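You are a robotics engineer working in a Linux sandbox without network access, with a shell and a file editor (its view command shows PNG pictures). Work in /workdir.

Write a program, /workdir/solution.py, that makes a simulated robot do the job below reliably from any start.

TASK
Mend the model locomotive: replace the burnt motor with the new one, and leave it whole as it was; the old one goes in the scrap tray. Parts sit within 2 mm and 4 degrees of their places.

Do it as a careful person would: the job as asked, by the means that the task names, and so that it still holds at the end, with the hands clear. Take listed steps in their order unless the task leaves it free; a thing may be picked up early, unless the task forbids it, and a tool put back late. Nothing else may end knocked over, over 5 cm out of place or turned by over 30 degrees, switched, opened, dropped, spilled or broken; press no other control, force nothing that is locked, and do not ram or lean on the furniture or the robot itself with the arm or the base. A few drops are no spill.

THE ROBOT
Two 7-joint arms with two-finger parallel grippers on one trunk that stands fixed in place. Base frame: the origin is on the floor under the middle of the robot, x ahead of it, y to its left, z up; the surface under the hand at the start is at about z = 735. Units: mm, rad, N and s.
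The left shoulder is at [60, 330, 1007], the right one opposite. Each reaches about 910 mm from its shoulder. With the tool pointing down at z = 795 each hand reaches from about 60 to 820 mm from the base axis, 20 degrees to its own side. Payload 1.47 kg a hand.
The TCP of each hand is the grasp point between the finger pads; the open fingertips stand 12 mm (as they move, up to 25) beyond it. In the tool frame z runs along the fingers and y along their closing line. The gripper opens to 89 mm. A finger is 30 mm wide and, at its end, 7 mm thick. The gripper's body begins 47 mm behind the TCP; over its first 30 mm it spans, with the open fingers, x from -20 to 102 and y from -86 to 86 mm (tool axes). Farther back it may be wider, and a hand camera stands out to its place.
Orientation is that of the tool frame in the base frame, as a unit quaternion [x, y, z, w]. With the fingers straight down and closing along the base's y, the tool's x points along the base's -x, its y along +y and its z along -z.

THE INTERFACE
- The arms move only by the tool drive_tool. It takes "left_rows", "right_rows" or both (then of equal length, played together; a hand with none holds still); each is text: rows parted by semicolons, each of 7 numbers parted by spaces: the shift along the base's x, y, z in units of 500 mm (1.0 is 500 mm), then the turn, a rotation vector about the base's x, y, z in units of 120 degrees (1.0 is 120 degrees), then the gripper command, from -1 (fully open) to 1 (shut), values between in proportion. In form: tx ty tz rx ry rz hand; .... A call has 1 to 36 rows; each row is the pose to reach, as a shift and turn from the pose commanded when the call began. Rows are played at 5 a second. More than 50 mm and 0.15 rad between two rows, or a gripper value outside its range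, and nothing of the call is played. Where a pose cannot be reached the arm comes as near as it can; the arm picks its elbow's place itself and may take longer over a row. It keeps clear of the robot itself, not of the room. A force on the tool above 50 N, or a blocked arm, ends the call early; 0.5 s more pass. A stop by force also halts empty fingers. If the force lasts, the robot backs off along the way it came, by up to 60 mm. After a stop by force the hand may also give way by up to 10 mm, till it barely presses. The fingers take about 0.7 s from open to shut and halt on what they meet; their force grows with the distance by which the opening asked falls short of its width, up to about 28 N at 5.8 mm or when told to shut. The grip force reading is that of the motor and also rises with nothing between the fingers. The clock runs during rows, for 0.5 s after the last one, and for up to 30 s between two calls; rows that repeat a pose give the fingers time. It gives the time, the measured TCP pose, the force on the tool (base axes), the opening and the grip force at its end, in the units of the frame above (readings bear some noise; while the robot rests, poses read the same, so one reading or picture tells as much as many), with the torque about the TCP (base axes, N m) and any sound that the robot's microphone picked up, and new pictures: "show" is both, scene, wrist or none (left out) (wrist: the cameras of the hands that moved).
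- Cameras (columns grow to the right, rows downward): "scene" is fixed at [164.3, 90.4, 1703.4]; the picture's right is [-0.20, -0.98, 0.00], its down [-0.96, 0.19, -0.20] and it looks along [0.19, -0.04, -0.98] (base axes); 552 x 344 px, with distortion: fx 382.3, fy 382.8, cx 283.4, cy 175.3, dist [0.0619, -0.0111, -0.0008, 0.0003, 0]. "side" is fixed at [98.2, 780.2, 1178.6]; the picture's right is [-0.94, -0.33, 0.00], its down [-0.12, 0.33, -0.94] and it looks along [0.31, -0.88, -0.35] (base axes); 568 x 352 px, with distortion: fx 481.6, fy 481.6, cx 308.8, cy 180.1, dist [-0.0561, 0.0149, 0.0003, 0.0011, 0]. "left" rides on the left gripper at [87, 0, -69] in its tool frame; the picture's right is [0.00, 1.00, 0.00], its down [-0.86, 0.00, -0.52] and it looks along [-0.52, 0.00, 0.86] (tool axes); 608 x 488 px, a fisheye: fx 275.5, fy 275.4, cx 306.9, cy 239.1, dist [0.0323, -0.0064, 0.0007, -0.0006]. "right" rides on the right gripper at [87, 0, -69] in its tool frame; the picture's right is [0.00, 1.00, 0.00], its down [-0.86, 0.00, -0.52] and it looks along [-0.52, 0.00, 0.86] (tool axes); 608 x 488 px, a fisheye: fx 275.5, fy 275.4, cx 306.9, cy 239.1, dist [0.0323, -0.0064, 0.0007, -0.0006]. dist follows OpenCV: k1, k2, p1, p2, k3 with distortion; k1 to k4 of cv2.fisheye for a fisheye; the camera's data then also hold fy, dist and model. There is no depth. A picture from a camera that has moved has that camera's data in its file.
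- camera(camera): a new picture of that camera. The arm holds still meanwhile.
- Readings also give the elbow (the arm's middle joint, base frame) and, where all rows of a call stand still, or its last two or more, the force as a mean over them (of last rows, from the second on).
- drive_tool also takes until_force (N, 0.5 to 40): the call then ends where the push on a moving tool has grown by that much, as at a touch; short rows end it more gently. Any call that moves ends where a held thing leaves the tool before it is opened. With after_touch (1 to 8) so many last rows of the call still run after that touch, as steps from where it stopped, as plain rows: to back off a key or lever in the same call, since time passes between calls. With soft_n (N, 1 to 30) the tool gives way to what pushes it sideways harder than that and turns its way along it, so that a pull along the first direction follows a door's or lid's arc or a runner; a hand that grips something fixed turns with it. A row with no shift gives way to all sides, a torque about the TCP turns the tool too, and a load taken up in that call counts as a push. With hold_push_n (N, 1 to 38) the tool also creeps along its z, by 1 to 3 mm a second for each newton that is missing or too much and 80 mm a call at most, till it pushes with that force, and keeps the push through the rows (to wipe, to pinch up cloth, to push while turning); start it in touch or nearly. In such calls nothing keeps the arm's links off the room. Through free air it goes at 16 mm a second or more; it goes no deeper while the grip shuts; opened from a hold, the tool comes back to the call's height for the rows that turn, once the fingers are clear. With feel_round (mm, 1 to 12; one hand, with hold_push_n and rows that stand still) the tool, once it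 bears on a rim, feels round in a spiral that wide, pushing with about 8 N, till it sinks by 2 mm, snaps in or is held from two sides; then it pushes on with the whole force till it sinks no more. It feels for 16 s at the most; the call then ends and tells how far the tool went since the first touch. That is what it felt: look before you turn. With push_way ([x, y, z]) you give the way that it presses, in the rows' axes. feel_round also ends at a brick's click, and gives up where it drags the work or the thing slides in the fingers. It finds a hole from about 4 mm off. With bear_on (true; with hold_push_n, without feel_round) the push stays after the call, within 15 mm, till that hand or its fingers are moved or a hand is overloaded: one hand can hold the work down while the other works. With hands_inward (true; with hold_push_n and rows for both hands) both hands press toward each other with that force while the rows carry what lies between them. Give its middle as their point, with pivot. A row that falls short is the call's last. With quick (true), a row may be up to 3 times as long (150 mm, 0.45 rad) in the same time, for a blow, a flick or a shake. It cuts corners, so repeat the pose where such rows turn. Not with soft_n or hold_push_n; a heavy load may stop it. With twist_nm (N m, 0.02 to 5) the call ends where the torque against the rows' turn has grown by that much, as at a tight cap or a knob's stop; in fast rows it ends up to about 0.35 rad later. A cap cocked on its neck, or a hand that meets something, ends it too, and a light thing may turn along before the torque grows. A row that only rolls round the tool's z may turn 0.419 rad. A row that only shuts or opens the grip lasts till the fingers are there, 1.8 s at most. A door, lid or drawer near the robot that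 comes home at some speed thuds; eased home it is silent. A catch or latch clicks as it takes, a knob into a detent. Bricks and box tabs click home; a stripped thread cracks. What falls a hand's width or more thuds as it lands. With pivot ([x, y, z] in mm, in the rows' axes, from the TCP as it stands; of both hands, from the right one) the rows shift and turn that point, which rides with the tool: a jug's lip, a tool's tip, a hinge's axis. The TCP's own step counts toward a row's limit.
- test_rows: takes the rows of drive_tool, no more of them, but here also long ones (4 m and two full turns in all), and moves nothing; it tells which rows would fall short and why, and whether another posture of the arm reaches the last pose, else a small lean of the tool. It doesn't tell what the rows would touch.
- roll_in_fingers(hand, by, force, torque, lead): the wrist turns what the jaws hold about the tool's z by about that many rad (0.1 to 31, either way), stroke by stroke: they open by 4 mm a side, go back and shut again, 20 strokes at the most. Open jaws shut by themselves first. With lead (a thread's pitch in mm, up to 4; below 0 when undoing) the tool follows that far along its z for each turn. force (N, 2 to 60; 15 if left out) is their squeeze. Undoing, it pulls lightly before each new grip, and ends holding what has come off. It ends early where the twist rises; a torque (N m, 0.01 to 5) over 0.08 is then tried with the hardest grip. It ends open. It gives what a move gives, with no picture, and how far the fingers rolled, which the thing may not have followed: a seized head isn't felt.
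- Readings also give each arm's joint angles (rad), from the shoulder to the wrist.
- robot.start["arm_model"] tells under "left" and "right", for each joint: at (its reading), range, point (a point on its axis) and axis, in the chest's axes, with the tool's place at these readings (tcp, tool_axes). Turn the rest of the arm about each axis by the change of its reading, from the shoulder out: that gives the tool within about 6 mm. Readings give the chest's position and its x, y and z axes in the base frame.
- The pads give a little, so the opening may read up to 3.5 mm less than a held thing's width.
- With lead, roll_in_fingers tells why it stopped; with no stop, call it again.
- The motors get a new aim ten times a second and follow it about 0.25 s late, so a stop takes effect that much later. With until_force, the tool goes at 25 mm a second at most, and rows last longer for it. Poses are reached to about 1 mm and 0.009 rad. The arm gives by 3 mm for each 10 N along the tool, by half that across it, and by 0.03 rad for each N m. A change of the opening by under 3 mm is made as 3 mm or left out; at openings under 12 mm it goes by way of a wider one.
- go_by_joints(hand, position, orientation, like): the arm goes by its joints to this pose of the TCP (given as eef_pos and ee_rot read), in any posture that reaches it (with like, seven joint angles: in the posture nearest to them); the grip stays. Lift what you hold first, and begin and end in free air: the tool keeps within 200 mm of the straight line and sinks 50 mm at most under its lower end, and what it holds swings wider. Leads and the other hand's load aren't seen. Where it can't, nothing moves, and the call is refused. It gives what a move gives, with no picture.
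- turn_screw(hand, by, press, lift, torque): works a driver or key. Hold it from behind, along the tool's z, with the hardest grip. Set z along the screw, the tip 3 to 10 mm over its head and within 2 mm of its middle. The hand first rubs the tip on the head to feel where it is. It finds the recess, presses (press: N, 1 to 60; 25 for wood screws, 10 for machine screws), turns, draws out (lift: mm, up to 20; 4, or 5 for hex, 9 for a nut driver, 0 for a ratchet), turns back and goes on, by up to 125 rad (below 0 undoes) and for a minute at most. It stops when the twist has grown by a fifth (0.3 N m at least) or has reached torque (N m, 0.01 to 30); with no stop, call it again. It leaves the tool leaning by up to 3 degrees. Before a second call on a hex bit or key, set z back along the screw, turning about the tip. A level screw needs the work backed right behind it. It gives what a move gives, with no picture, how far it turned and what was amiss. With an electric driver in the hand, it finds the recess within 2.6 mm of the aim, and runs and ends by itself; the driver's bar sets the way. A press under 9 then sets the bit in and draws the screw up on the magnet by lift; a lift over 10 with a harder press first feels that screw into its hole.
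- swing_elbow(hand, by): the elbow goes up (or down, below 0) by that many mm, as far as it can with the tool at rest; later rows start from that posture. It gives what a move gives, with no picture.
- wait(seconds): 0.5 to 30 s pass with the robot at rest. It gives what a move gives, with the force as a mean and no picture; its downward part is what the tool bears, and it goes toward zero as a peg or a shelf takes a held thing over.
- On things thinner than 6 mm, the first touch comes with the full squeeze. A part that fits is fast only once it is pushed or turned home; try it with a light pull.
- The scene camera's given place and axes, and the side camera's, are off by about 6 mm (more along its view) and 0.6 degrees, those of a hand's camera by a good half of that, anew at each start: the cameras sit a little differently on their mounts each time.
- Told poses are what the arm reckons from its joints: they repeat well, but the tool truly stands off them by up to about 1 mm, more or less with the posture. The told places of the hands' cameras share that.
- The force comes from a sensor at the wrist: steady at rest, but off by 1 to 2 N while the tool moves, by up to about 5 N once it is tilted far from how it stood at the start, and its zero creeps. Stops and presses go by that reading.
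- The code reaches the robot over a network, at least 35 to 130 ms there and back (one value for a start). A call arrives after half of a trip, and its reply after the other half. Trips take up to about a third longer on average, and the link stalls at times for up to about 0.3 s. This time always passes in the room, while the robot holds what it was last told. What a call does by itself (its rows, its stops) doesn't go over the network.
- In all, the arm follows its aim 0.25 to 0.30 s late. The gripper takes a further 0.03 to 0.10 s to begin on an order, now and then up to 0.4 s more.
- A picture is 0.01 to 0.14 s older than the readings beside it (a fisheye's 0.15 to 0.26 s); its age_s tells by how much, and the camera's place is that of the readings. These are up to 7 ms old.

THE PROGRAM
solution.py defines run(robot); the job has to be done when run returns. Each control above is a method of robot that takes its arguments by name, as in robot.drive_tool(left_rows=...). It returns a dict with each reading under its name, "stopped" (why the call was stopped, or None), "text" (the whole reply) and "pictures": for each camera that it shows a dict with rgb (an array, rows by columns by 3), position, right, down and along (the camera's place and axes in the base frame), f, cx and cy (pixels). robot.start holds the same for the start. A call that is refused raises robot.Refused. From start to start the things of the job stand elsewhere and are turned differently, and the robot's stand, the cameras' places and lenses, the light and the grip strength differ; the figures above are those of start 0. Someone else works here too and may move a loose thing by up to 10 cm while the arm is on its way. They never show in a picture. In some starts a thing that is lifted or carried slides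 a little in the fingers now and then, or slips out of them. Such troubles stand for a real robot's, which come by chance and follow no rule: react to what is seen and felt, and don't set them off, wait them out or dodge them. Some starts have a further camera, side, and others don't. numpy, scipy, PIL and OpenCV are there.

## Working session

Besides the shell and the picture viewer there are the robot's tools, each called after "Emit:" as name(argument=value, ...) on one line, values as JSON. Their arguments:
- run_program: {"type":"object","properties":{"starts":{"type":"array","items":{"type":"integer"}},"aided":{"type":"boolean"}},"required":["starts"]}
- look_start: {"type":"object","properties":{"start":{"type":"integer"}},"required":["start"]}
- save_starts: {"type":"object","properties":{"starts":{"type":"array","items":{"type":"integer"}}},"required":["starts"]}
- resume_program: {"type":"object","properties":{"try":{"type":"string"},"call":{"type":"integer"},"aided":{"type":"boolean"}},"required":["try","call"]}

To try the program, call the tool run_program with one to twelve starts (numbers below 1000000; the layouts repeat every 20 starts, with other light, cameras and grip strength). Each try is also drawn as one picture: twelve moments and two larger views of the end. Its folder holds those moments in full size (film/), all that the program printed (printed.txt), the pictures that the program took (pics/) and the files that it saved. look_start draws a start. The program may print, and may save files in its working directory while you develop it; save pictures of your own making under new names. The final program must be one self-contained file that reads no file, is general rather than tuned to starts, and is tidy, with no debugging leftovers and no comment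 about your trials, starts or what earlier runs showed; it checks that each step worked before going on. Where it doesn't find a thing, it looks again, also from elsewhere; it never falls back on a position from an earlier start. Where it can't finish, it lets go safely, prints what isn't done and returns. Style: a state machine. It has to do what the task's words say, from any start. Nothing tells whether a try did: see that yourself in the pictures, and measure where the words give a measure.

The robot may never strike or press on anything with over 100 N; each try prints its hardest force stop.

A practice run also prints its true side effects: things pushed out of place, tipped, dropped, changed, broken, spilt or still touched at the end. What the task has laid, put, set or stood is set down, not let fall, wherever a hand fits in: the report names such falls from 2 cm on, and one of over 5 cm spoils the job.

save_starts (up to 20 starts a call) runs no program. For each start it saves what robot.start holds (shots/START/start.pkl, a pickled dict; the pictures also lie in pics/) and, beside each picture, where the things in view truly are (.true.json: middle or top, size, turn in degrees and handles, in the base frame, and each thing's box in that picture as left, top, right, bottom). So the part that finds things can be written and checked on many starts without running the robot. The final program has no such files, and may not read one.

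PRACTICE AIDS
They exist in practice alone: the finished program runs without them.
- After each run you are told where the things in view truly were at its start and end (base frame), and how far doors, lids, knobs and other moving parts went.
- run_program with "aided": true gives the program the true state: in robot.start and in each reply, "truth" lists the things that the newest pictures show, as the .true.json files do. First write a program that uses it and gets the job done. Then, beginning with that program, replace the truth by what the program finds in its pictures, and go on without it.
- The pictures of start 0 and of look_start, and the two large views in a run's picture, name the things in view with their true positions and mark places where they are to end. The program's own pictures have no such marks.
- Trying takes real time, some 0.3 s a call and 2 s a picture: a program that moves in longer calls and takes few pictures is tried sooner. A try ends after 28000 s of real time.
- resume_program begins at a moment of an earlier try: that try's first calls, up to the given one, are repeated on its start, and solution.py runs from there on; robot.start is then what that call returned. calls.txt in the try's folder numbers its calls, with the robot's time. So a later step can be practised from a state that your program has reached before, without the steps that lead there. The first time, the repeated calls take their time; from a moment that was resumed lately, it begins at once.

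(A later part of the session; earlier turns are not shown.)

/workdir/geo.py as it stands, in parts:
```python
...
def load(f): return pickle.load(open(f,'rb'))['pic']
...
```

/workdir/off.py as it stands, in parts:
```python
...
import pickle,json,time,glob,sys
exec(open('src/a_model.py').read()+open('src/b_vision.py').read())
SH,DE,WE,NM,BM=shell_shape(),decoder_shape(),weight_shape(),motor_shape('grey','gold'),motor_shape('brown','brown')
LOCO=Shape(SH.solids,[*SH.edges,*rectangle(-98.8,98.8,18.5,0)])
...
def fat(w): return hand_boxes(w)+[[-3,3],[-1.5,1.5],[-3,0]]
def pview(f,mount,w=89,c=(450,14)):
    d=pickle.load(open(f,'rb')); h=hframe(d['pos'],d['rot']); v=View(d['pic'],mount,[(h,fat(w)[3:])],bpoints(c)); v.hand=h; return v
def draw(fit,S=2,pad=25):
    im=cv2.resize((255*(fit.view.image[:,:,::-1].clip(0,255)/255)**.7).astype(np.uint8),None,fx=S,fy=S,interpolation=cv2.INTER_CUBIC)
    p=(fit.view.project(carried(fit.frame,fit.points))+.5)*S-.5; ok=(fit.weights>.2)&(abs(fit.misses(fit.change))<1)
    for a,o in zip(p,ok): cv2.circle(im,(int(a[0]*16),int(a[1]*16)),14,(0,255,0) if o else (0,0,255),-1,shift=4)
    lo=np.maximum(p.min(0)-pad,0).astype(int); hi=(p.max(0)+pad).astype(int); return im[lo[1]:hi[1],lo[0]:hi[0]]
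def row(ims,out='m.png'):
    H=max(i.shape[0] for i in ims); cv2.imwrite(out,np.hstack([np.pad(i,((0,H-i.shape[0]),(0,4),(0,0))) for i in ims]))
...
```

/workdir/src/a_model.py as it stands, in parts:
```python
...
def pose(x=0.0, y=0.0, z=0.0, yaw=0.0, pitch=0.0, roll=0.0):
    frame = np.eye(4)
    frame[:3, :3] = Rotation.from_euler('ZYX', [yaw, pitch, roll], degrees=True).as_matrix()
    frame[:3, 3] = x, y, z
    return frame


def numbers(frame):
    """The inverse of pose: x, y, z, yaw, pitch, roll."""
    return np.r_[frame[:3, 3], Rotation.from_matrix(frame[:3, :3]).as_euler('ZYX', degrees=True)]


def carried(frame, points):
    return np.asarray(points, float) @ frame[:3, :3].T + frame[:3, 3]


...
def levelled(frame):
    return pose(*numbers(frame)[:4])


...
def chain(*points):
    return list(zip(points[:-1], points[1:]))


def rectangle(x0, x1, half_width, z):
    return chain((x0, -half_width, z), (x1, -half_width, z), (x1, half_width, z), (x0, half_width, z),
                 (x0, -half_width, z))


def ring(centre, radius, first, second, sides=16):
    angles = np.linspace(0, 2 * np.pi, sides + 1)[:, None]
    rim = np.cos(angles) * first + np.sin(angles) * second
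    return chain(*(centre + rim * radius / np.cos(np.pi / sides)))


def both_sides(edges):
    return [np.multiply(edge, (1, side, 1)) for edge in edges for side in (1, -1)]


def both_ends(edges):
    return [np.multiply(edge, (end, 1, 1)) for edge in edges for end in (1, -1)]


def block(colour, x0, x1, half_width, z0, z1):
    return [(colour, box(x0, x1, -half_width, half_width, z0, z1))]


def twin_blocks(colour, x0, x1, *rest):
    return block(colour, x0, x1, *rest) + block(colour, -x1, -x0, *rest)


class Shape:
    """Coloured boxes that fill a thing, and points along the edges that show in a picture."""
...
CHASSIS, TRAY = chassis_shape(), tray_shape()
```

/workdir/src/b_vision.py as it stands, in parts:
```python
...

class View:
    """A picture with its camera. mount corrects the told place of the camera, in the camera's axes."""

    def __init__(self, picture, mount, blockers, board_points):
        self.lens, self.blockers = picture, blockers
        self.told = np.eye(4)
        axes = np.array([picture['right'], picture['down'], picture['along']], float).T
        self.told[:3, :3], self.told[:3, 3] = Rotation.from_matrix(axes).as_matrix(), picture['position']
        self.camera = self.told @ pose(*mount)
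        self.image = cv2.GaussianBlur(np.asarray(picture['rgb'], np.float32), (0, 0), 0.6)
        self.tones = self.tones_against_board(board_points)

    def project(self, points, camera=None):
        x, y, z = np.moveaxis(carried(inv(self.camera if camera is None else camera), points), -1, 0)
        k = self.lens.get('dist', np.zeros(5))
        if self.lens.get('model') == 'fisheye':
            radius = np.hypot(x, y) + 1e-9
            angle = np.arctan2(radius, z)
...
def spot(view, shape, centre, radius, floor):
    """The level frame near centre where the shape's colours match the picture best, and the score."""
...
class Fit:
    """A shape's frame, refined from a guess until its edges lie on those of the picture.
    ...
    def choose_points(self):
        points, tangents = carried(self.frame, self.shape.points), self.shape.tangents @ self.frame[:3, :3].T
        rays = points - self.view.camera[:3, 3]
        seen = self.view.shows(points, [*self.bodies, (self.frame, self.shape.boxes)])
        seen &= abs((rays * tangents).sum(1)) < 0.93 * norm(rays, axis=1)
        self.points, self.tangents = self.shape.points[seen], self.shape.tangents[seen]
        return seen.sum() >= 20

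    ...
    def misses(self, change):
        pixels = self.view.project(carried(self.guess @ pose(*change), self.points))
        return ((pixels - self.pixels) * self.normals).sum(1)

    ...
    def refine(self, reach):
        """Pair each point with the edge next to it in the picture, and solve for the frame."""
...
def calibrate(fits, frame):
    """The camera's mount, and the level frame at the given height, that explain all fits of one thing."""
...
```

```bash
cd /workdir; cat > t3.py <<'E'
from off import *
mount=pickle.load(open('011_start0.mount','rb')); rng=np.random.default_rng(0)
ch=pose(450,12.3,769,90); up=lambda z:ch@pose(z=z)
B=dict(cha=(ch,CHASSIS.boxes),bur=(up(-4),BM.boxes),wei=(ch,WE.boxes),dec=(up(14),DE.boxes))
tests=[('vcha',CHASSIS,ch,[],0),('vbur',CHASSIS,ch,['bur'],0),('vwei',CHASSIS,ch,['bur','wei'],0),('vdec',CHASSIS,ch,['bur','wei','dec'],0),
('vbur',BM,up(-4),['cha'],0),('vwei',WE,ch,['cha'],0),('vdec',DE,up(14),['cha'],0),('vmot',NM,pose(389,-30.5,744,5),[],1),('vweib',WE,pose(401,-179.7,744,90),[],1),('vdecb',DE,pose(299,-117.7,744,90),[],1),('vcha',SH,pose(521,14.3,744,90),[],1)]
for n,sh,fr,bl,loose in tests:
    out=[]
    for k in (0,1,2):
        v=pview(f'runs/012_start0/{n}{k}.pkl',mount); res=[]
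        for i in range(4):
            g=fr@pose(*(rng.uniform(-1,1,6)*(3,3,.3,2,0,0))); sc=0
            if loose: 
                g,sc=spot(v,sh,g[:2,3],25,744)
                if g[:3,0]@fr[:3,0]<0: g=g@pose(yaw=180)
            f=Fit(v,sh,g,(6,6,.7,7,.7,.7) if loose else (4,4,.7,3,.7,.7),[B[b] for b in bl]); res.append(np.r_[numbers(inv(fr)@f.frame)[:4],f.support,sc])
        res=np.array(res); out.append(f'{np.median(res,0)} ptp{np.ptp(res,axis=0)[:4].max():.1f}')
    print(n,bl[-1:],*out)
print('in hand'); ims=[]
for fn,sh,w,gx,gz in (('012_start0/h_shell',SH,30.3,60,31),('012_start0/g_dec',DE,20,58,31.7),('012_start0/h_dec',DE,20,58,31.7),('012_start0/g_wei',WE,20.7,0,34),('012_start0/h_wei',WE,20.7,0,34),('012_start0/g_bur',BM,16,0,34),('012_start0/h_bur',BM,16,0,34),('013_start0/g_new',NM,16,0,30),('013_start0/h_new',NM,16,0,30),('013_start0/h_weight',WE,20.7,0,34),('013_start0/h_decoder',DE,20,58,27.5),('013_start0/h_shell',SH,36.5,0,39)):
    v=pview(f'runs/{fn}.pkl',mount,w); res=[]; fr=v.hand@pose(-gx,0,-gz)
    for i in range(8):
        g=fr@pose(*(rng.uniform(-1,1,6)*(4,0,4,0,5,0))); f=Fit(v,sh,g,(6,.7,6,.7,8,.7)); res.append(np.r_[numbers(inv(fr)@f.frame),f.support])
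    res=np.array(res); print(fn,np.median(res,0),np.ptp(res,axis=0)); 
    if 'h_' in fn: ims.append(draw(f,2))
row(ims)
E
python3 t3.py
```

```text
vcha [] [-0.08  0.25  0.01 -0.18  0.94  0.  ] ptp0.2 [ 0.22  0.3   0.16 -0.18  0.88  0.  ] ptp0.3 [ 0.85  0.31  0.04 -0.13  0.87  0.  ] ptp0.3
vbur ['bur'] [0.59 0.77 0.15 0.06 0.91 0.  ] ptp0.3 [0.87 0.77 0.26 0.07 0.8  0.  ] ptp0.2 [ 1.2   0.62 -0.02  0.13  0.86  0.  ] ptp0.5
vwei ['wei'] [ 0.65  0.87 -0.09  0.11  0.85  0.  ] ptp0.3 [1.09 0.88 0.05 0.12 0.79 0.  ] ptp0.2 [1.04 0.86 0.12 0.2  0.82 0.  ] ptp0.4
vdec ['dec'] [ 0.81 -0.12  0.13  0.39  0.92  0.  ] ptp0.6 [ 1.12 -0.15  0.01  0.39  0.82  0.  ] ptp0.5 [ 1.6  -0.24  0.09  0.43  0.92  0.  ] ptp0.5
vbur ['cha'] [ 0.35  0.64 -0.13  0.11  0.46  0.  ] ptp2.9 [ 0.34  0.3   0.01 -0.59  0.38  0.  ] ptp2.7 [ 0.48  0.54  0.11 -0.39  0.49  0.  ] ptp2.8
vwei ['cha'] [ 0.73  0.9   0.15 -0.02  0.91  0.  ] ptp0.5 [1.12 0.83 0.07 0.26 0.96 0.  ] ptp0.4 [0.77 0.78 0.25 0.2  0.8  0.  ] ptp0.6
vdec ['cha'] [ 0.81 -0.06  0.23  0.38  0.88  0.  ] ptp0.1 [ 0.79 -0.14  0.17  0.37  0.92  0.  ] ptp0.4 [ 1.27 -0.15  0.24  0.39  0.82  0.  ] ptp0.3
vmot [] [ 0.2  -0.53 -0.    0.2   0.88  0.78] ptp0.0 [ 0.03 -0.09  0.02 -0.28  0.69  0.72] ptp0.1 [ 0.09  0.62  0.05 -0.19  0.72  0.8 ] ptp0.0
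vweib [] [ 0.05  0.54 -0.05  0.08  0.91  0.99] ptp0.0 [0.03 0.46 0.03 0.29 0.94 0.98] ptp0.0 [0.75 0.4  0.   0.29 0.8  0.97] ptp0.0
vdecb [] [-0.39 -0.52  0.05 -0.02  0.96  0.77] ptp0.0 [-0.17 -0.38  0.09  0.    0.93  0.81] ptp0.0 [-0.08 -0.64  0.01 -0.03  0.69  0.79] ptp0.0
vcha [] [ 0.14 -0.15 -0.05  0.11  0.91  0.75] ptp0.0 [ 0.2  -0.08 -0.    0.07  0.91  0.62] ptp0.0 [ 0.62 -0.15  0.02  0.13  0.84  0.43] ptp0.0
in hand
012_start0/h_shell [-0.29  0.24  1.19 -0.08  0.76 -0.14  0.86] [1.93 0.34 1.72 0.24 0.59 0.2  0.33]
012_start0/g_dec [ 0.35 -0.62  1.34  0.52  0.19  0.14  0.73] [2.52 0.38 3.62 0.45 6.47 0.1  0.25]
012_start0/h_dec [ 0.62  0.07  1.22  0.19  0.5  -0.01  0.73] [0.14 0.01 0.27 0.   0.18 0.02 0.02]
012_start0/g_wei [-0.46  0.07  1.39  0.03  0.05 -0.04  0.63] [1.   0.04 0.84 0.03 0.66 0.01 0.07]
012_start0/h_wei [-0.47  0.12  0.77 -0.02 -0.7  -0.05  0.81] [8.32 0.1  2.25 0.1  6.22 0.02 0.32]
012_start0/g_bur [ 1.28  0.    0.16 -0.   -2.94 -0.    0.52] [3.66 0.02 4.23 0.01 6.44 0.   0.33]
012_start0/h_bur [ 1.04 -0.    0.33 -0.   -1.58  0.    0.54] [4.66 0.01 4.19 0.01 3.43 0.   0.19]
013_start0/g_new [ 0.08  0.03 -0.03 -0.01 -1.18 -0.01  0.11] [6.81 0.05 5.32 0.01 6.4  0.01 0.15]
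013_start0/h_new [ 2.1   0.1  -1.73 -0.03 -2.95 -0.02  0.15] [5.52 0.07 5.42 0.04 4.42 0.02 0.15]
013_start0/h_weight [-0.11 -0.05  0.75  0.06  0.54 -0.01  0.91] [0.66 0.03 0.86 0.01 1.18 0.03 0.12]
013_start0/h_decoder [-0.49 -0.04  0.04  0.05 -0.07  0.02  0.72] [0.05 0.   0.12 0.   0.16 0.01 0.11]
013_start0/h_shell [ 0.49  0.17 -0.08 -0.02  0.14 -0.1   0.68] [1.37 0.24 1.56 0.27 1.19 0.14 0.25]
```

View /workdir/m.png

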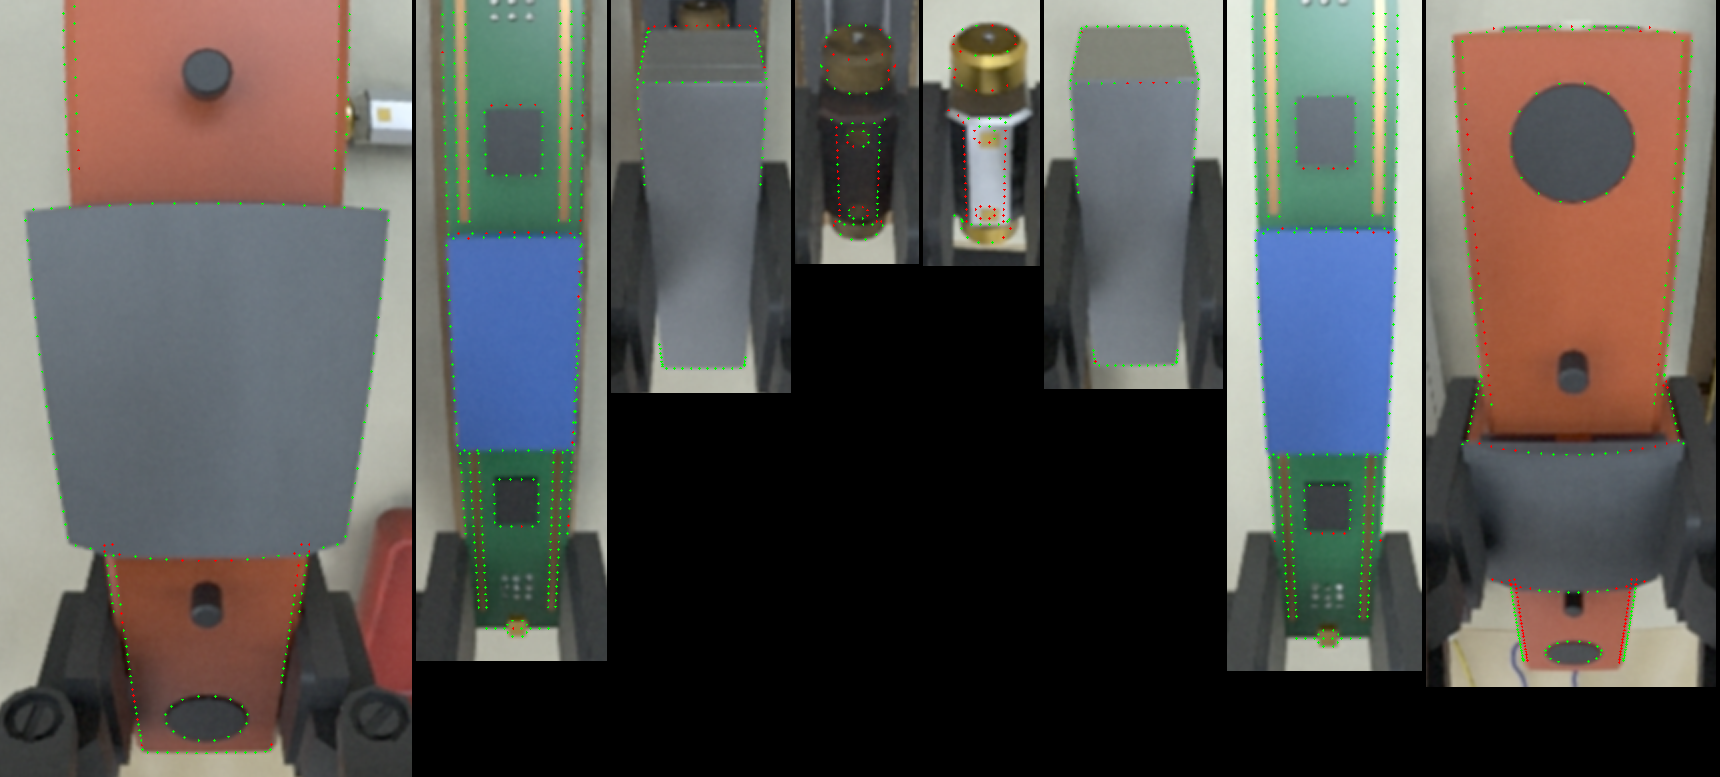

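```bash
cd /workdir; cat > t4.py <<'E'
from off import *
mount=pickle.load(open('011_start0.mount','rb')); ims=[]
def crop(v,c,r,S):
    p=v.project(np.array(c,float)); im=v.lens['rgb'][:,:,::-1]; M=np.array([[S,0,r*S-p[0]*S],[0,S,r*S-p[1]*S]])
    return (255*(cv2.warpAffine(im,M,(2*r*S,2*r*S),flags=cv2.INTER_CUBIC)/255.)**.75).astype(np.uint8)
for k in (1,2,3,5,6,7): ims.append(crop(pview(f'runs/012_start0/vmot{k}.pkl',mount),(389,-30.5,754),64,4))
for n in ('g_new','h_new'):
    v=pview(f'runs/013_start0/{n}.pkl',mount); ims.append(crop(v,carried(v.hand,(0,0,-20)),64,4))
cv2.imwrite('m.png',np.vstack([np.hstack(ims[:4]),np.hstack(ims[4:])]))
E
python3 t4.py
```

```text
(no output)
```

View /workdir/m.png

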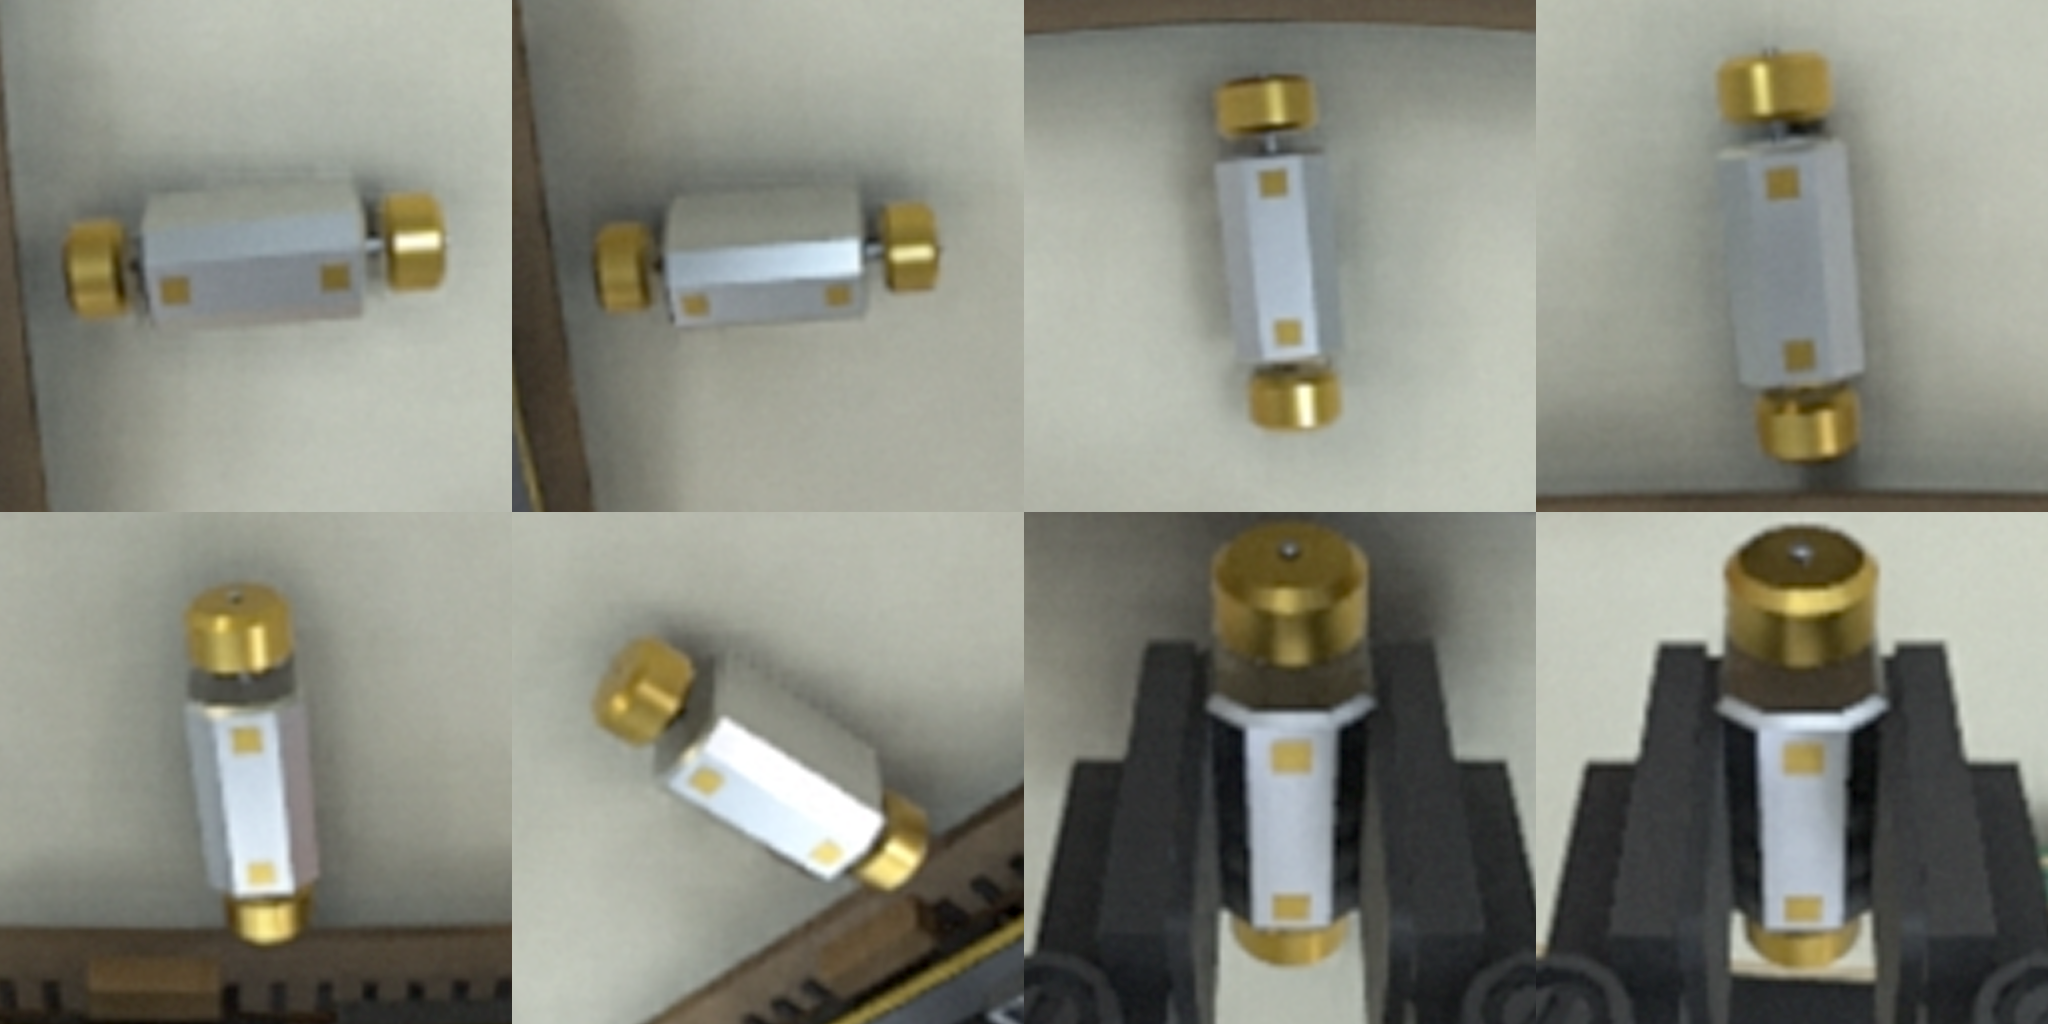

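```bash
cd /workdir; cat > dimfit.py <<'E'
from off import *
def dimfit(make,dims,free,views,frames,groups,bodies=(),reaches=(3,2,2,1.5,1.5),zfree=False):
    """make(d)->(solids,edges); views i uses frames[groups[i]] plus small own shift"""
    ns=[max(1,int(norm(np.subtract(b,a))/1.2)) for a,b in make(dims)[1]]
    idx=np.repeat(np.arange(len(ns)),ns); fr=np.concatenate([(np.arange(n)+.5)/n for n in ns])[:,None]
    def pts(d):
        E=np.array(make(d)[1],float)[idx]; D=E[:,1]-E[:,0]; return E[:,0]+D*fr,D/norm(D,axis=1,keepdims=True)
    nf=len(free); x=np.r_[[dims[k] for k in free],np.zeros(3*len(frames)+3*len(views))]; x0=x.copy()
    def un(x):
        g=x[nf:nf+3*len(frames)].reshape(-1,3); s=x[nf+3*len(frames):].reshape(-1,3)
        return {**dims,**dict(zip(free,x[:nf]))},[pose(*s[i])@frames[k]@pose(g[k,0],g[k,1],0,g[k,2]) for i,k in enumerate(groups)]
    for reach in reaches:
        d,F=un(x); sh=Shape(*make(d)); sh.points,sh.tangents=pts(d); fits=[]
        for v,f,i in zip(views,F,range(999)):
            t=Fit.__new__(Fit); t.view,t.shape,t.guess,t.bodies,t.slack,t.change=v,sh,f,(bodies[i] if bodies else ()),np.full(6,1e-3),np.zeros(6)
            t.choose_points(); t.refine(reach); t.sel=np.array([np.flatnonzero((sh.points==p).all(1))[0] for p in t.points]); fits.append(t)
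        def res(x):
            d,F=un(x); P=pts(d)[0]; r=[]
            for t,f in zip(fits,F):
                r.append(((t.view.project(carried(f,P[t.sel]))-t.pixels)*t.normals).sum(1)*t.weights/np.hypot(1,t.misses(t.change)/(.3*reach)))
            return np.concatenate(r+[(x-x0)*np.r_[np.full(nf,.7),np.full(3*len(frames),.1),np.tile([3,3,6],len(views))]])
        x=least_squares(res,x,max_nfev=6).x
    d,F=un(x); print({k:round(float(d[k]),2) for k in free})
    return d,F,fits
E
cat > t5.py <<'E'
from dimfit import *
mount=pickle.load(open('011_start0.mount','rb'))
def make(d):
    L,l,w,H,W,h,p0,p1,pw,f0,f1,f2,r,r2,z=[d[k] for k in 'L l w H W h p0 p1 pw f0 f1 f2 r r2 z'.split()]
    side=[((0,W,h),(l,W,h)),((l,W,h),(l,w,H)),((L,W-.8,h-.3),(L,w-.3,H-.8))]
    end=both_sides(side)+rectangle(p0,p1,pw,H)+ring((f0,0,z),r,Y,Z,12)+ring((f1,0,z),r,Y,Z,12)+ring((f2,0,z),r2,Y,Z,12)+[((L,-w+.3,H-.8),(L,w-.3,H-.8))]
    so=block('grey',-l,l,W,0,h)+block('grey',-l,l,(W+w)/2,0,(h+H)/2)+block('grey',-l,l,w,0,H)
    for a in (.35,.785,1.22): so+=twin_blocks('gold',f0,f1,r*np.cos(a),z-r*np.sin(a),z+r*np.sin(a))
    return so,rectangle(-l,l,w,H)+both_ends(end)
dims=dict(L=15,l=14.2,w=3.8,H=20,W=8,h=16.5,p0=9,p1=13,pw=2,f0=19,f1=25.3,f2=26.3,r=6.8,r2=5.8,z=10)
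views=[pview(f'runs/012_start0/vmot{k}.pkl',mount) for k in range(8)]+[pview('runs/013_start0/g_new.pkl',mount,16)]
g=views[-1].hand@pose(0,0,-30); g[2,3]=744
d,F,fits=dimfit(make,dims,list(dims),views,[pose(389,-30.5,744,5),levelled(g)],[0]*8+[1],reaches=(4,3,3,2,2,1.5,1.5))
print([numbers(f)[:4] for f in F],numbers(views[-1].hand))
row([draw(f,5,20) for f in fits[1:]])
E
python3 t5.py
```

```text
{'L': 15.12, 'l': 14.84, 'w': 4.1, 'H': 20.58, 'W': 8.08, 'h': 17.27, 'p0': 9.01, 'p1': 13.02, 'pw': 1.99, 'f0': 19.74, 'f1': 25.91, 'f2': 26.89, 'r': 7.36, 'r2': 5.78, 'z': 10.14}
[array([389.22, -31.04, 743.98,   5.13]), array([389.03, -30.75, 743.97,   5.13]), array([389.04, -30.31, 744.07,   5.13]), array([389.21, -30.61, 743.98,   5.13]), array([389.06, -30.73, 744.  ,   5.13]), array([389.17, -30.65, 744.02,   5.13]), array([389.23, -30.75, 744.06,   5.13]), array([388.98, -30.42, 743.98,   5.13]), array([ 389.18,  -32.11,  743.96, -174.66])] [ 388.9   -30.9   774.2  -174.73    0.1     0.35]
```

View /workdir/m.png

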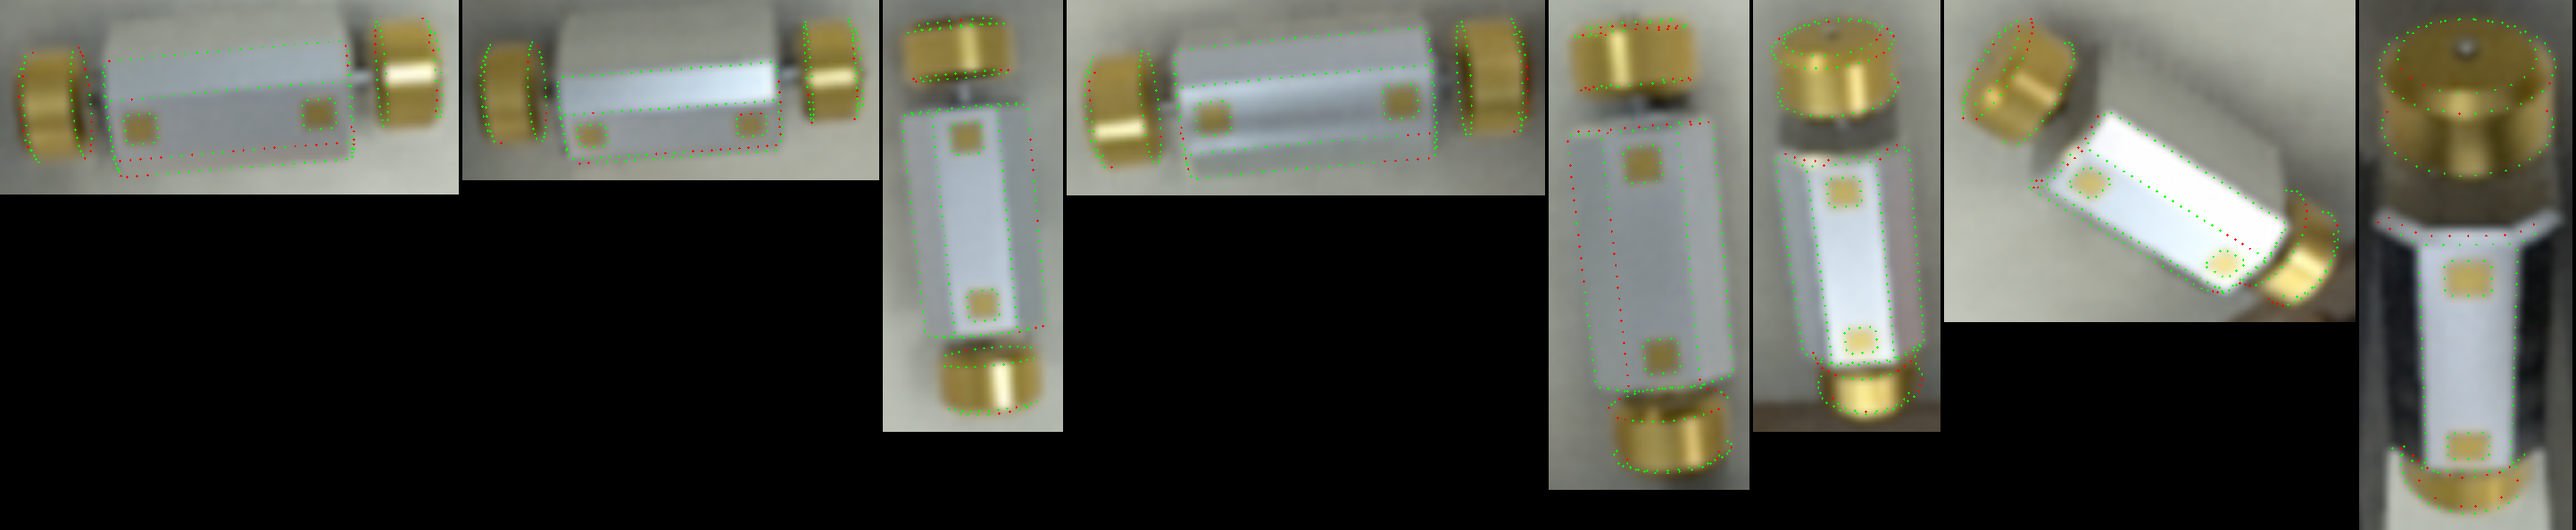

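```bash
cd /workdir; cat > t6.py <<'E'
from off import *
mount=pickle.load(open('011_start0.mount','rb'))
for f in ['012_start0/'+n for n in 'vmot0 vmot3 vmot5 h_shell g_dec h_dec g_wei h_wei g_bur h_bur'.split()]+['013_start0/'+n for n in 'g_new h_new h_weight h_decoder h_shell s_new'.split()]:
    v=pview(f'runs/{f}.pkl',mount); rel=inv(v.hand)@v.told
    g=np.log(v.image.mean(2)+10); out=[]
    for r0,r1 in ((300,335),(345,400)):
        a=np.abs(cv2.Sobel(g,-1,1,0))[r0:r1]; sc=[(np.minimum(a[:,c-200:c+200],a[:,::-1][:,607-(c+k)-200+1:607-(c+k)+200+1]).sum(),c+k/2-.5) for c in range(300,315) for k in (0,1)]
        out.append(max(sc)[1])
    print(f,rel[:3,3],'sym',out,v.project(carried(v.hand,[(0,0,-20),(0,0,0),(0,0,30)]))[:,0])
E
python3 t6.py
```

```text
012_start0/vmot0 [-88.01   0.11  68.38] sym [307.5, 307.5] [306.84 306.9  307.01]
012_start0/vmot3 [-86.68   0.79  68.45] sym [307.5, 307.5] [305.45 305.2  304.74]
012_start0/vmot5 [-86.84  -0.87  68.33] sym [307.5, 307.5] [308.99 309.35 310.03]
012_start0/h_shell [-87.81   0.14  68.4 ] sym [307.5, 307.5] [306.69 306.68 306.66]
012_start0/g_dec [-87.8   -0.25  68.5 ] sym [307.0, 307.5] [307.4  307.51 307.72]
012_start0/h_dec [-87.4    0.25  68.3 ] sym [307.0, 307.5] [306.51 306.5  306.49]
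012_start0/g_wei [-87.69   0.19  68.53] sym [307.0, 307.5] [306.75 306.72 306.65]
012_start0/h_wei [-87.79   0.29  68.23] sym [307.0, 307.5] [306.72 306.64 306.48]
012_start0/g_bur [-87.6   0.1  68.6] sym [307.0, 307.5] [306.89 306.89 306.89]
012_start0/h_bur [-87.8   0.   68.3] sym [307.0, 307.5] [307.1  307.17 307.29]
013_start0/g_new [-86.42   1.15  68.25] sym [307.5, 307.5] [304.67 304.28 303.53]
013_start0/h_new [-86.22   1.13  68.35] sym [307.5, 307.5] [304.73 304.35 303.63]
013_start0/h_weight [-87.8   -0.05  68.38] sym [307.0, 307.5] [307.18 307.26 307.4 ]
013_start0/h_decoder [-87.49   0.01  68.25] sym [307.0, 307.5] [306.97 307.05 307.23]
013_start0/h_shell [-87.8    0.21  68.42] sym [307.0, 307.5] [306.47 306.45 306.4 ]
013_start0/s_new [-87.5    0.09  68.8 ] sym [307.5, 307.5] [306.7  306.77 306.93]
```

```bash
cd /workdir; cat > t7.py <<'E'
from off import *
ref=None
for run,c in (('011_start0',(450,15)),('011_start9',(500,-35))):
    V=[pview(f'runs/{run}/w{k}.pkl',np.zeros(6),c=c) for k in range(13)]
    nominal=pose(-87,0,69)
    rels=[inv(v.hand)@v.told for v in V]; Rm=Rotation.from_matrix([r[:3,:3] for r in rels]).mean()
    for v,r in zip(V,rels): print(numbers(v.hand).round(0),'base offs',v.told[:3,3]-carried(v.hand,(-87,0,69)),'rot',np.degrees((Rotation.from_matrix(v.told[:3,:3])*(Rotation.from_matrix(v.hand[:3,:3])*Rm).inv()).as_rotvec()))
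    nominal[:3,:3]=Rm.as_matrix()
    for mode in ('told','tcp','mix'):
        mount=np.zeros(6); fits=[]; fr=pose(*c,769,90)
        def mk(k):
            v=pview(f'runs/{run}/w{k}.pkl',mount,c=c)
            if mode=='tcp': v.told=v.hand@nominal
            if mode=='mix': v.told[:3,3]=(v.hand@nominal)[:3,3]
            v.camera=v.told@pose(*mount); return v
        for k in range(13):
            fits.append(Fit(mk(k),LOCO,fr,(8,8,6,3,1.5,1) if k<5 else (4,4,3,1,1,1)))
            mount,fr=calibrate(fits,fr)
        ch=np.array([Fit(mk(k),LOCO,fr,(3,3,.5,1,.3,.3)).change[:4] for k in range(13)])
        print(mode,mount,numbers(fr)[:4],ch.std(0))
        if mode=='tcp': pickle.dump((nominal,mount),open(run+'.mount','wb'))
E
python3 t7.py
```

```text
[480.  15. 900.   0.   0.   0.] base offs [ 0.1 -1.  -0.5] rot [ 0.02 -0.04 -0.04]
[510.  15. 850.   0.   0.   0.] base offs [ 0.4 -1.1 -0.5] rot [ 0.04 -0.05 -0.03]
[450.  14. 845.   0.   0.   0.] base offs [ 0.2 -0.8 -0.9] rot [ 0.03 -0.04 -0.03]
[420.  15. 845.  -0. -20.   0.] base offs [ 0.14 -0.59 -0.41] rot [-0.03  0.01 -0.01]
[450. -15. 900. -90.  -0.   0.] base offs [-0.06 -1.3  -0.4 ] rot [0.09 0.06 0.04]
[450. -45. 850. -90.  -0.   0.] base offs [-0.36 -1.5  -0.5 ] rot [0.07 0.06 0.05]
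[450.  15. 845. -90.  -0.   0.] base offs [-0.06 -1.3  -0.3 ] rot [0.07 0.07 0.05]
[ 390.   15.  900. -180.    0.   -0.] base offs [-0.32 -0.94 -0.65] rot [ 0.03  0.03 -0.  ]
[ 390.   14.  860. -180.    0.   -0.] base offs [-0.42 -0.84 -0.85] rot [0.05 0.02 0.01]
[450.  44. 900.  90.   0.  -0.] base offs [-0.  -0.5 -0.5] rot [ 0.04  0.05 -0.02]
[450.  75. 850.  90.   0.  -0.] base offs [-0.2 -0.4 -0.5] rot [0.   0.06 0.01]
[450.  15. 845.  90.   0.  -0.] base offs [-0.2 -0.5 -0.7] rot [ 0.03  0.05 -0.03]
[450. -24. 844.  90.   0.  -0.] base offs [-0.  -0.6 -0.5] rot [ 0.01  0.06 -0.02]
told [ 0.08  3.44  3.1   0.18 -0.05  0.11] [449.97  14.22 769.    89.98] [0.11 0.16 0.05 0.03]
tcp [-0.11  3.47  3.8   0.11  0.03  0.12] [450.13  15.05 769.    90.08] [0.09 0.13 0.05 0.04]
mix [ 0.04  3.5   3.84  0.08 -0.03  0.14] [450.07  15.16 769.    90.08] [0.12 0.15 0.05 0.04]
[530. -35. 900.   0.  -0.   0.] base offs [ 0.14  0.6  -0.33] rot [-0.    0.05  0.04]
[560. -35. 850.   0.  -0.   0.] base offs [ 0.04  0.4  -0.23] rot [0.   0.07 0.04]
[500. -35. 845.   0.  -0.   0.] base offs [-0.06  0.5  -0.33] rot [0.01 0.05 0.02]
[470. -35. 845.   0. -20.  -0.] base offs [-0.23  0.39 -0.12] rot [-0.02  0.08  0.02]
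[500. -65. 900. -90.  -0.   0.] base offs [-0.71  0.11 -0.45] rot [ 0.01  0.06 -0.01]
[500. -95. 850. -90.  -0.   0.] base offs [-0.61  0.21 -0.35] rot [-0.01  0.07 -0.03]
[500. -35. 845. -90.  -0.   0.] base offs [-0.51  0.41 -0.25] rot [0.01 0.06 0.  ]
[440. -35. 900. 180.   0.   0.] base offs [-1.   0.6 -0.7] rot [-0.    0.03 -0.02]
[440. -35. 860. 180.   0.   0.] base offs [-0.8  0.3 -0.7] rot [-0.01  0.04 -0.02]
[500.  -5. 900.  90.   0.   0.] base offs [-0.4   0.71 -0.37] rot [ 0.06  0.05 -0.02]
[500.  25. 850.  90.   0.   0.] base offs [-0.7   0.71 -0.37] rot [ 0.05  0.04 -0.02]
[500. -35. 845.  90.   0.   0.] base offs [-0.7   0.51 -0.57] rot [ 0.04  0.07 -0.02]
[500. -75. 845.  90.   0.   0.] base offs [-0.7   0.81 -0.77] rot [0.03 0.03 0.  ]
told [ 2.56  0.74 -2.3   0.01  0.27  0.25] [499.38 -34.11 769.    90.03] [0.14 0.13 0.04 0.05]
tcp [ 2.66  0.73 -1.76 -0.06  0.24  0.22] [500.02 -34.58 769.    90.08] [0.1  0.11 0.04 0.04]
mix [ 2.54  0.75 -1.79 -0.04  0.3   0.22] [499.88 -34.53 769.    90.09] [0.14 0.12 0.03 0.05]
```

```bash
cd /workdir
python3 - <<'E'
import re
s=open('src/b_vision.py').read()
s=s.replace('''class View:
    """A picture with its camera. mount corrects the told place of the camera, in the camera's axes."""

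    def __init__(self, picture, mount, blockers, board_points):
        self.lens, self.blockers = picture, blockers
        self.told = np.eye(4)
        axes = np.array([picture['right'], picture['down'], picture['along']], float).T
        self.told[:3, :3], self.told[:3, 3] = Rotation.from_matrix(axes).as_matrix(), picture['position']
        self.camera = self.told @ pose(*mount)
''','''def camera_frame(picture):
    frame = pose(*picture['position'])
    frame[:3, :3] = Rotation.from_matrix(np.c_[picture['right'], picture['down'], picture['along']]).as_matrix()
    return frame


class View:
    """A picture with its camera. mount corrects the camera's told frame, in the camera's own axes."""

    def __init__(self, picture, told, mount, blockers, board_points):
        self.lens, self.told, self.blockers = picture, told, blockers
        self.camera = told @ pose(*mount)
''')
open('src/b_vision.py','w').write(s)
s=open('off.py').read()
s=s.replace("def pview(f,mount,w=89,c=(450,14)):","NOM,MOUNT=pickle.load(open('011_start0.mount','rb'))\ndef pview(f,mount=MOUNT,w=89,c=(450,14)):").replace("View(d['pic'],mount,","View(d['pic'],h@NOM,mount,")
open('off.py','w').write(s)
E
sed -i "s/^mount=pickle.load(open('011_start0.mount','rb'))/mount=MOUNT/" t5.py t3.py
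sed -i "s/pose(389,-30.5,744,5)/pose(389,-29.7,744,5)/" t5.py; python3 t5.py
cat > t8.py <<'E'
from dimfit import *
G=lambda d,s:[d[k] for k in s.split()]
def cha(d):
    def socket(x0,x1,hw,z,wall): return rectangle(x0,x1,hw,z)+rectangle(x0+wall,x1-wall,hw-wall,z)
    end=socket(*G(d,'w0 w1 wb wz wt'))+socket(*G(d,'t0 t1 tb tz tt'))+rectangle(*G(d,'e0 e1 eb ez'))
    return CHASSIS.solids,rectangle(-d['DL'],d['DL'],d['DW'],0)+socket(-d['ma'],*G(d,'ma mb mz mt'))+both_ends(end)
dims=dict(DL=98.8,DW=18.5,ma=18,mb=10.4,mz=1.5,mt=1.7,w0=29.3,w1=43,wb=12.4,wz=4.5,wt=1.4,t0=45.15,t1=61.4,tb=8.05,tz=18.8,tt=2.05,e0=71.9,e1=78.55,eb=10.75,ez=8.7)
V=lambda n:[pview(f'runs/012_start0/{n}{k}.pkl') for k in range(8)]
d,F,fits=dimfit(cha,dims,list(dims),V('vcha'),[pose(449.8,13.3,769,90)],[0]*8,reaches=(2,1.5,1.5)); print(np.array([numbers(f)[:3] for f in F]).T)
def dec(d):
    L,W,z,bl,bw,bz,c0,c1,cw,cz,t0,t1,ta,tb,l0,l1,lw,lz=G(d,'L W z bl bw bz c0 c1 cw cz t0 t1 ta tb l0 l1 lw lz')
    end=rectangle(c0,c1,cw,cz)+rectangle(l0,l1,lw,lz)+both_sides([((t0,y,z),(t1,y,z)) for y in (ta,tb)])+[((bl,-bw,z),(bl,bw,z))]
    return DE.solids,rectangle(-L,L,W,z)+rectangle(-bl,bl,bw,bz)+both_ends(end)
dims=dict(L=66.1,W=10,z=11.8,bl=17.1,bw=9.55,bz=18,c0=25.9,c1=36.4,cw=4.1,cz=13,t0=18,t1=60.3,ta=6.7,tb=8.35,l0=61.2,l1=66.3,lw=2.1,lz=14.1)
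d,F,fits=dimfit(dec,dims,[k for k in dims if k not in('t0','t1')],V('vdecb'),[pose(299.5,-117.2,744,90)],[0]*8,reaches=(3,2,1.5,1.5)); print(np.array([numbers(f)[:3] for f in F]).T)
def wei(d):
    L,W,H,h,l=G(d,'L W H h l'); side=chain((0,W,h),(l,W,h),(l,W,0),(L,W,0),(L,W,H))
    return WE.solids,rectangle(-L,L,W,H)+both_ends(both_sides(side)+[((L,-W,0),(L,W,0))])
dims=dict(L=41.05,W=10.4,H=23,h=17.1,l=31.3)
d,F,fits=dimfit(wei,dims,list(dims),V('vweib'),[pose(400.6,-179,744,90)],[0]*8,reaches=(3,2,1.5,1.5)); print(np.array([numbers(f)[:3] for f in F]).T)
def she(d):
    L,W,H,h,w2,cl,cw,ce,ct,fx,fr,fz,kl,kw,s0,s1,DL,DW=G(d,'L W H h w2 cl cw ce ct fx fr fz kl kw s0 s1 DL DW')
    roof=[(cl,cw*v,ct-(ct-ce)*v*v) for v in np.linspace(-1,1,7)]
    side=[((24,w2,H),(L,w2,H)),((24,W,h),(L,W,h)),((L,W,0),(L,W,h)),((22,W,0),(L,W,0)),((kl,kw,0),(kl,kw,37)),((0,cw,ce),(cl,cw,ce))]
    for z in (s0,s1): side+=[((22,W,z),(L,W,z)),((0,kw,z),(18,kw,z))]
    end=[((L,-w2,H),(L,w2,H)),((L,-W,0),(L,W,0))]
    return SH.solids,both_ends(both_sides(side)+end+chain(*roof)+ring((fx,0,fz),fr,X,Y))+rectangle(-DL,DL,DW,0)
dims=dict(L=82.7,W=15.35,H=35.5,h=33.1,w2=13.6,cl=21.15,cw=18.5,ce=40.2,ct=43.6,fx=68.1,fr=8,fz=36.3,kl=19.1,kw=18.2,s0=18.9,s1=22.5,DL=98.8,DW=18.5)
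d,F,fits=dimfit(she,dims,list(dims),[pview(f'runs/011_start0/w{k}.pkl') for k in range(13)],[pose(450.1,15,769,90)],[0]*13,reaches=(2,1.5,1.5)); print(np.array([numbers(f)[:3] for f in F]).T)
def tray(d):
    L,W,H,l,w=G(d,'L W H l w')
    return TRAY.solids[:1],both_ends([((L,-34,H),(L,34,H))])+both_sides([((-54,W,H),(54,W,H))])
dims=dict(L=65,W=45,H=25,l=62,w=42)
E
python3 t8.py
```

```text
{'L': 15.1, 'l': 14.82, 'w': 4.09, 'H': 20.7, 'W': 8.07, 'h': 17.36, 'p0': 9.0, 'p1': 13.0, 'pw': 1.98, 'f0': 19.71, 'f1': 25.88, 'f2': 26.84, 'r': 7.38, 'r2': 5.71, 'z': 10.22}
[array([389.37, -29.84, 743.99,   5.24]), array([389.18, -29.9 , 743.96,   5.24]), array([389.15, -29.61, 744.05,   5.24]), array([389.3 , -30.04, 743.99,   5.24]), array([389.08, -29.83, 743.99,   5.24]), array([389.15, -29.81, 744.01,   5.24]), array([389.4 , -29.81, 744.06,   5.24]), array([389.17, -29.65, 744.02,   5.24]), array([ 389.34,  -31.13,  743.96, -174.65])] [ 388.9   -30.9   774.2  -174.73    0.1     0.35]
{'DL': 98.52, 'DW': 18.58, 'ma': 17.96, 'mb': 10.38, 'mz': 2.02, 'mt': 1.75, 'w0': 29.22, 'w1': 42.87, 'wb': 12.38, 'wz': 5.01, 'wt': 1.42, 't0': 45.0, 't1': 61.22, 'tb': 8.01, 'tz': 19.33, 'tt': 2.04, 'e0': 71.63, 'e1': 78.29, 'eb': 10.71, 'ez': 9.33}
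[[449.69 449.72 449.67 449.8  449.62 449.66 449.78 449.69]
 [ 13.09  13.1   13.23  13.17  13.09  13.16  13.54  13.3 ]
 [768.96 768.89 769.02 769.08 768.96 768.87 769.1  769.12]]
{'L': 66.22, 'W': 10.03, 'z': 11.99, 'bl': 17.17, 'bw': 9.56, 'bz': 18.27, 'c0': 25.87, 'c1': 36.39, 'cw': 4.09, 'cz': 12.18, 'ta': 6.7, 'tb': 8.34, 'l0': 61.15, 'l1': 66.34, 'lw': 2.13, 'lz': 14.3}
[[ 299.81  299.66  299.68  299.75  299.9   299.41  299.63  299.64]
 [-117.1  -116.99 -117.28 -117.07 -117.25 -117.36 -117.21 -117.18]
 [ 743.94  743.97  743.94  744.    744.    744.06  744.01  744.09]]
{'L': 41.17, 'W': 10.42, 'H': 22.66, 'h': 16.88, 'l': 31.34}
[[ 400.7   400.6   400.63  400.95  400.81  400.62  400.98  401.03]
 [-178.63 -178.49 -178.3  -178.47 -178.8  -178.75 -178.82 -179.04]
 [ 743.88  744.05  744.1   743.96  744.05  744.04  744.06  744.07]]
{'L': 82.28, 'W': 15.32, 'H': 35.92, 'h': 33.45, 'w2': 13.56, 'cl': 21.13, 'cw': 18.45, 'ce': 40.67, 'ct': 43.82, 'fx': 67.95, 'fr': 7.93, 'fz': 36.58, 'kl': 18.96, 'kw': 18.22, 's0': 19.48, 's1': 23.16, 'DL': 98.39, 'DW': 18.36}
[[449.9  449.95 449.94 449.56 450.14 450.16 450.15 450.28 450.06 450.39 450.15 450.25 449.93]
 [ 15.02  15.17  14.93  15.15  15.12  15.12  15.22  15.14  14.95  14.95  14.91  14.82  14.87]
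 [768.94 768.87 769.16 769.09 768.98 769.02 768.94 768.87 769.   768.91 769.03 769.09 768.97]]
```

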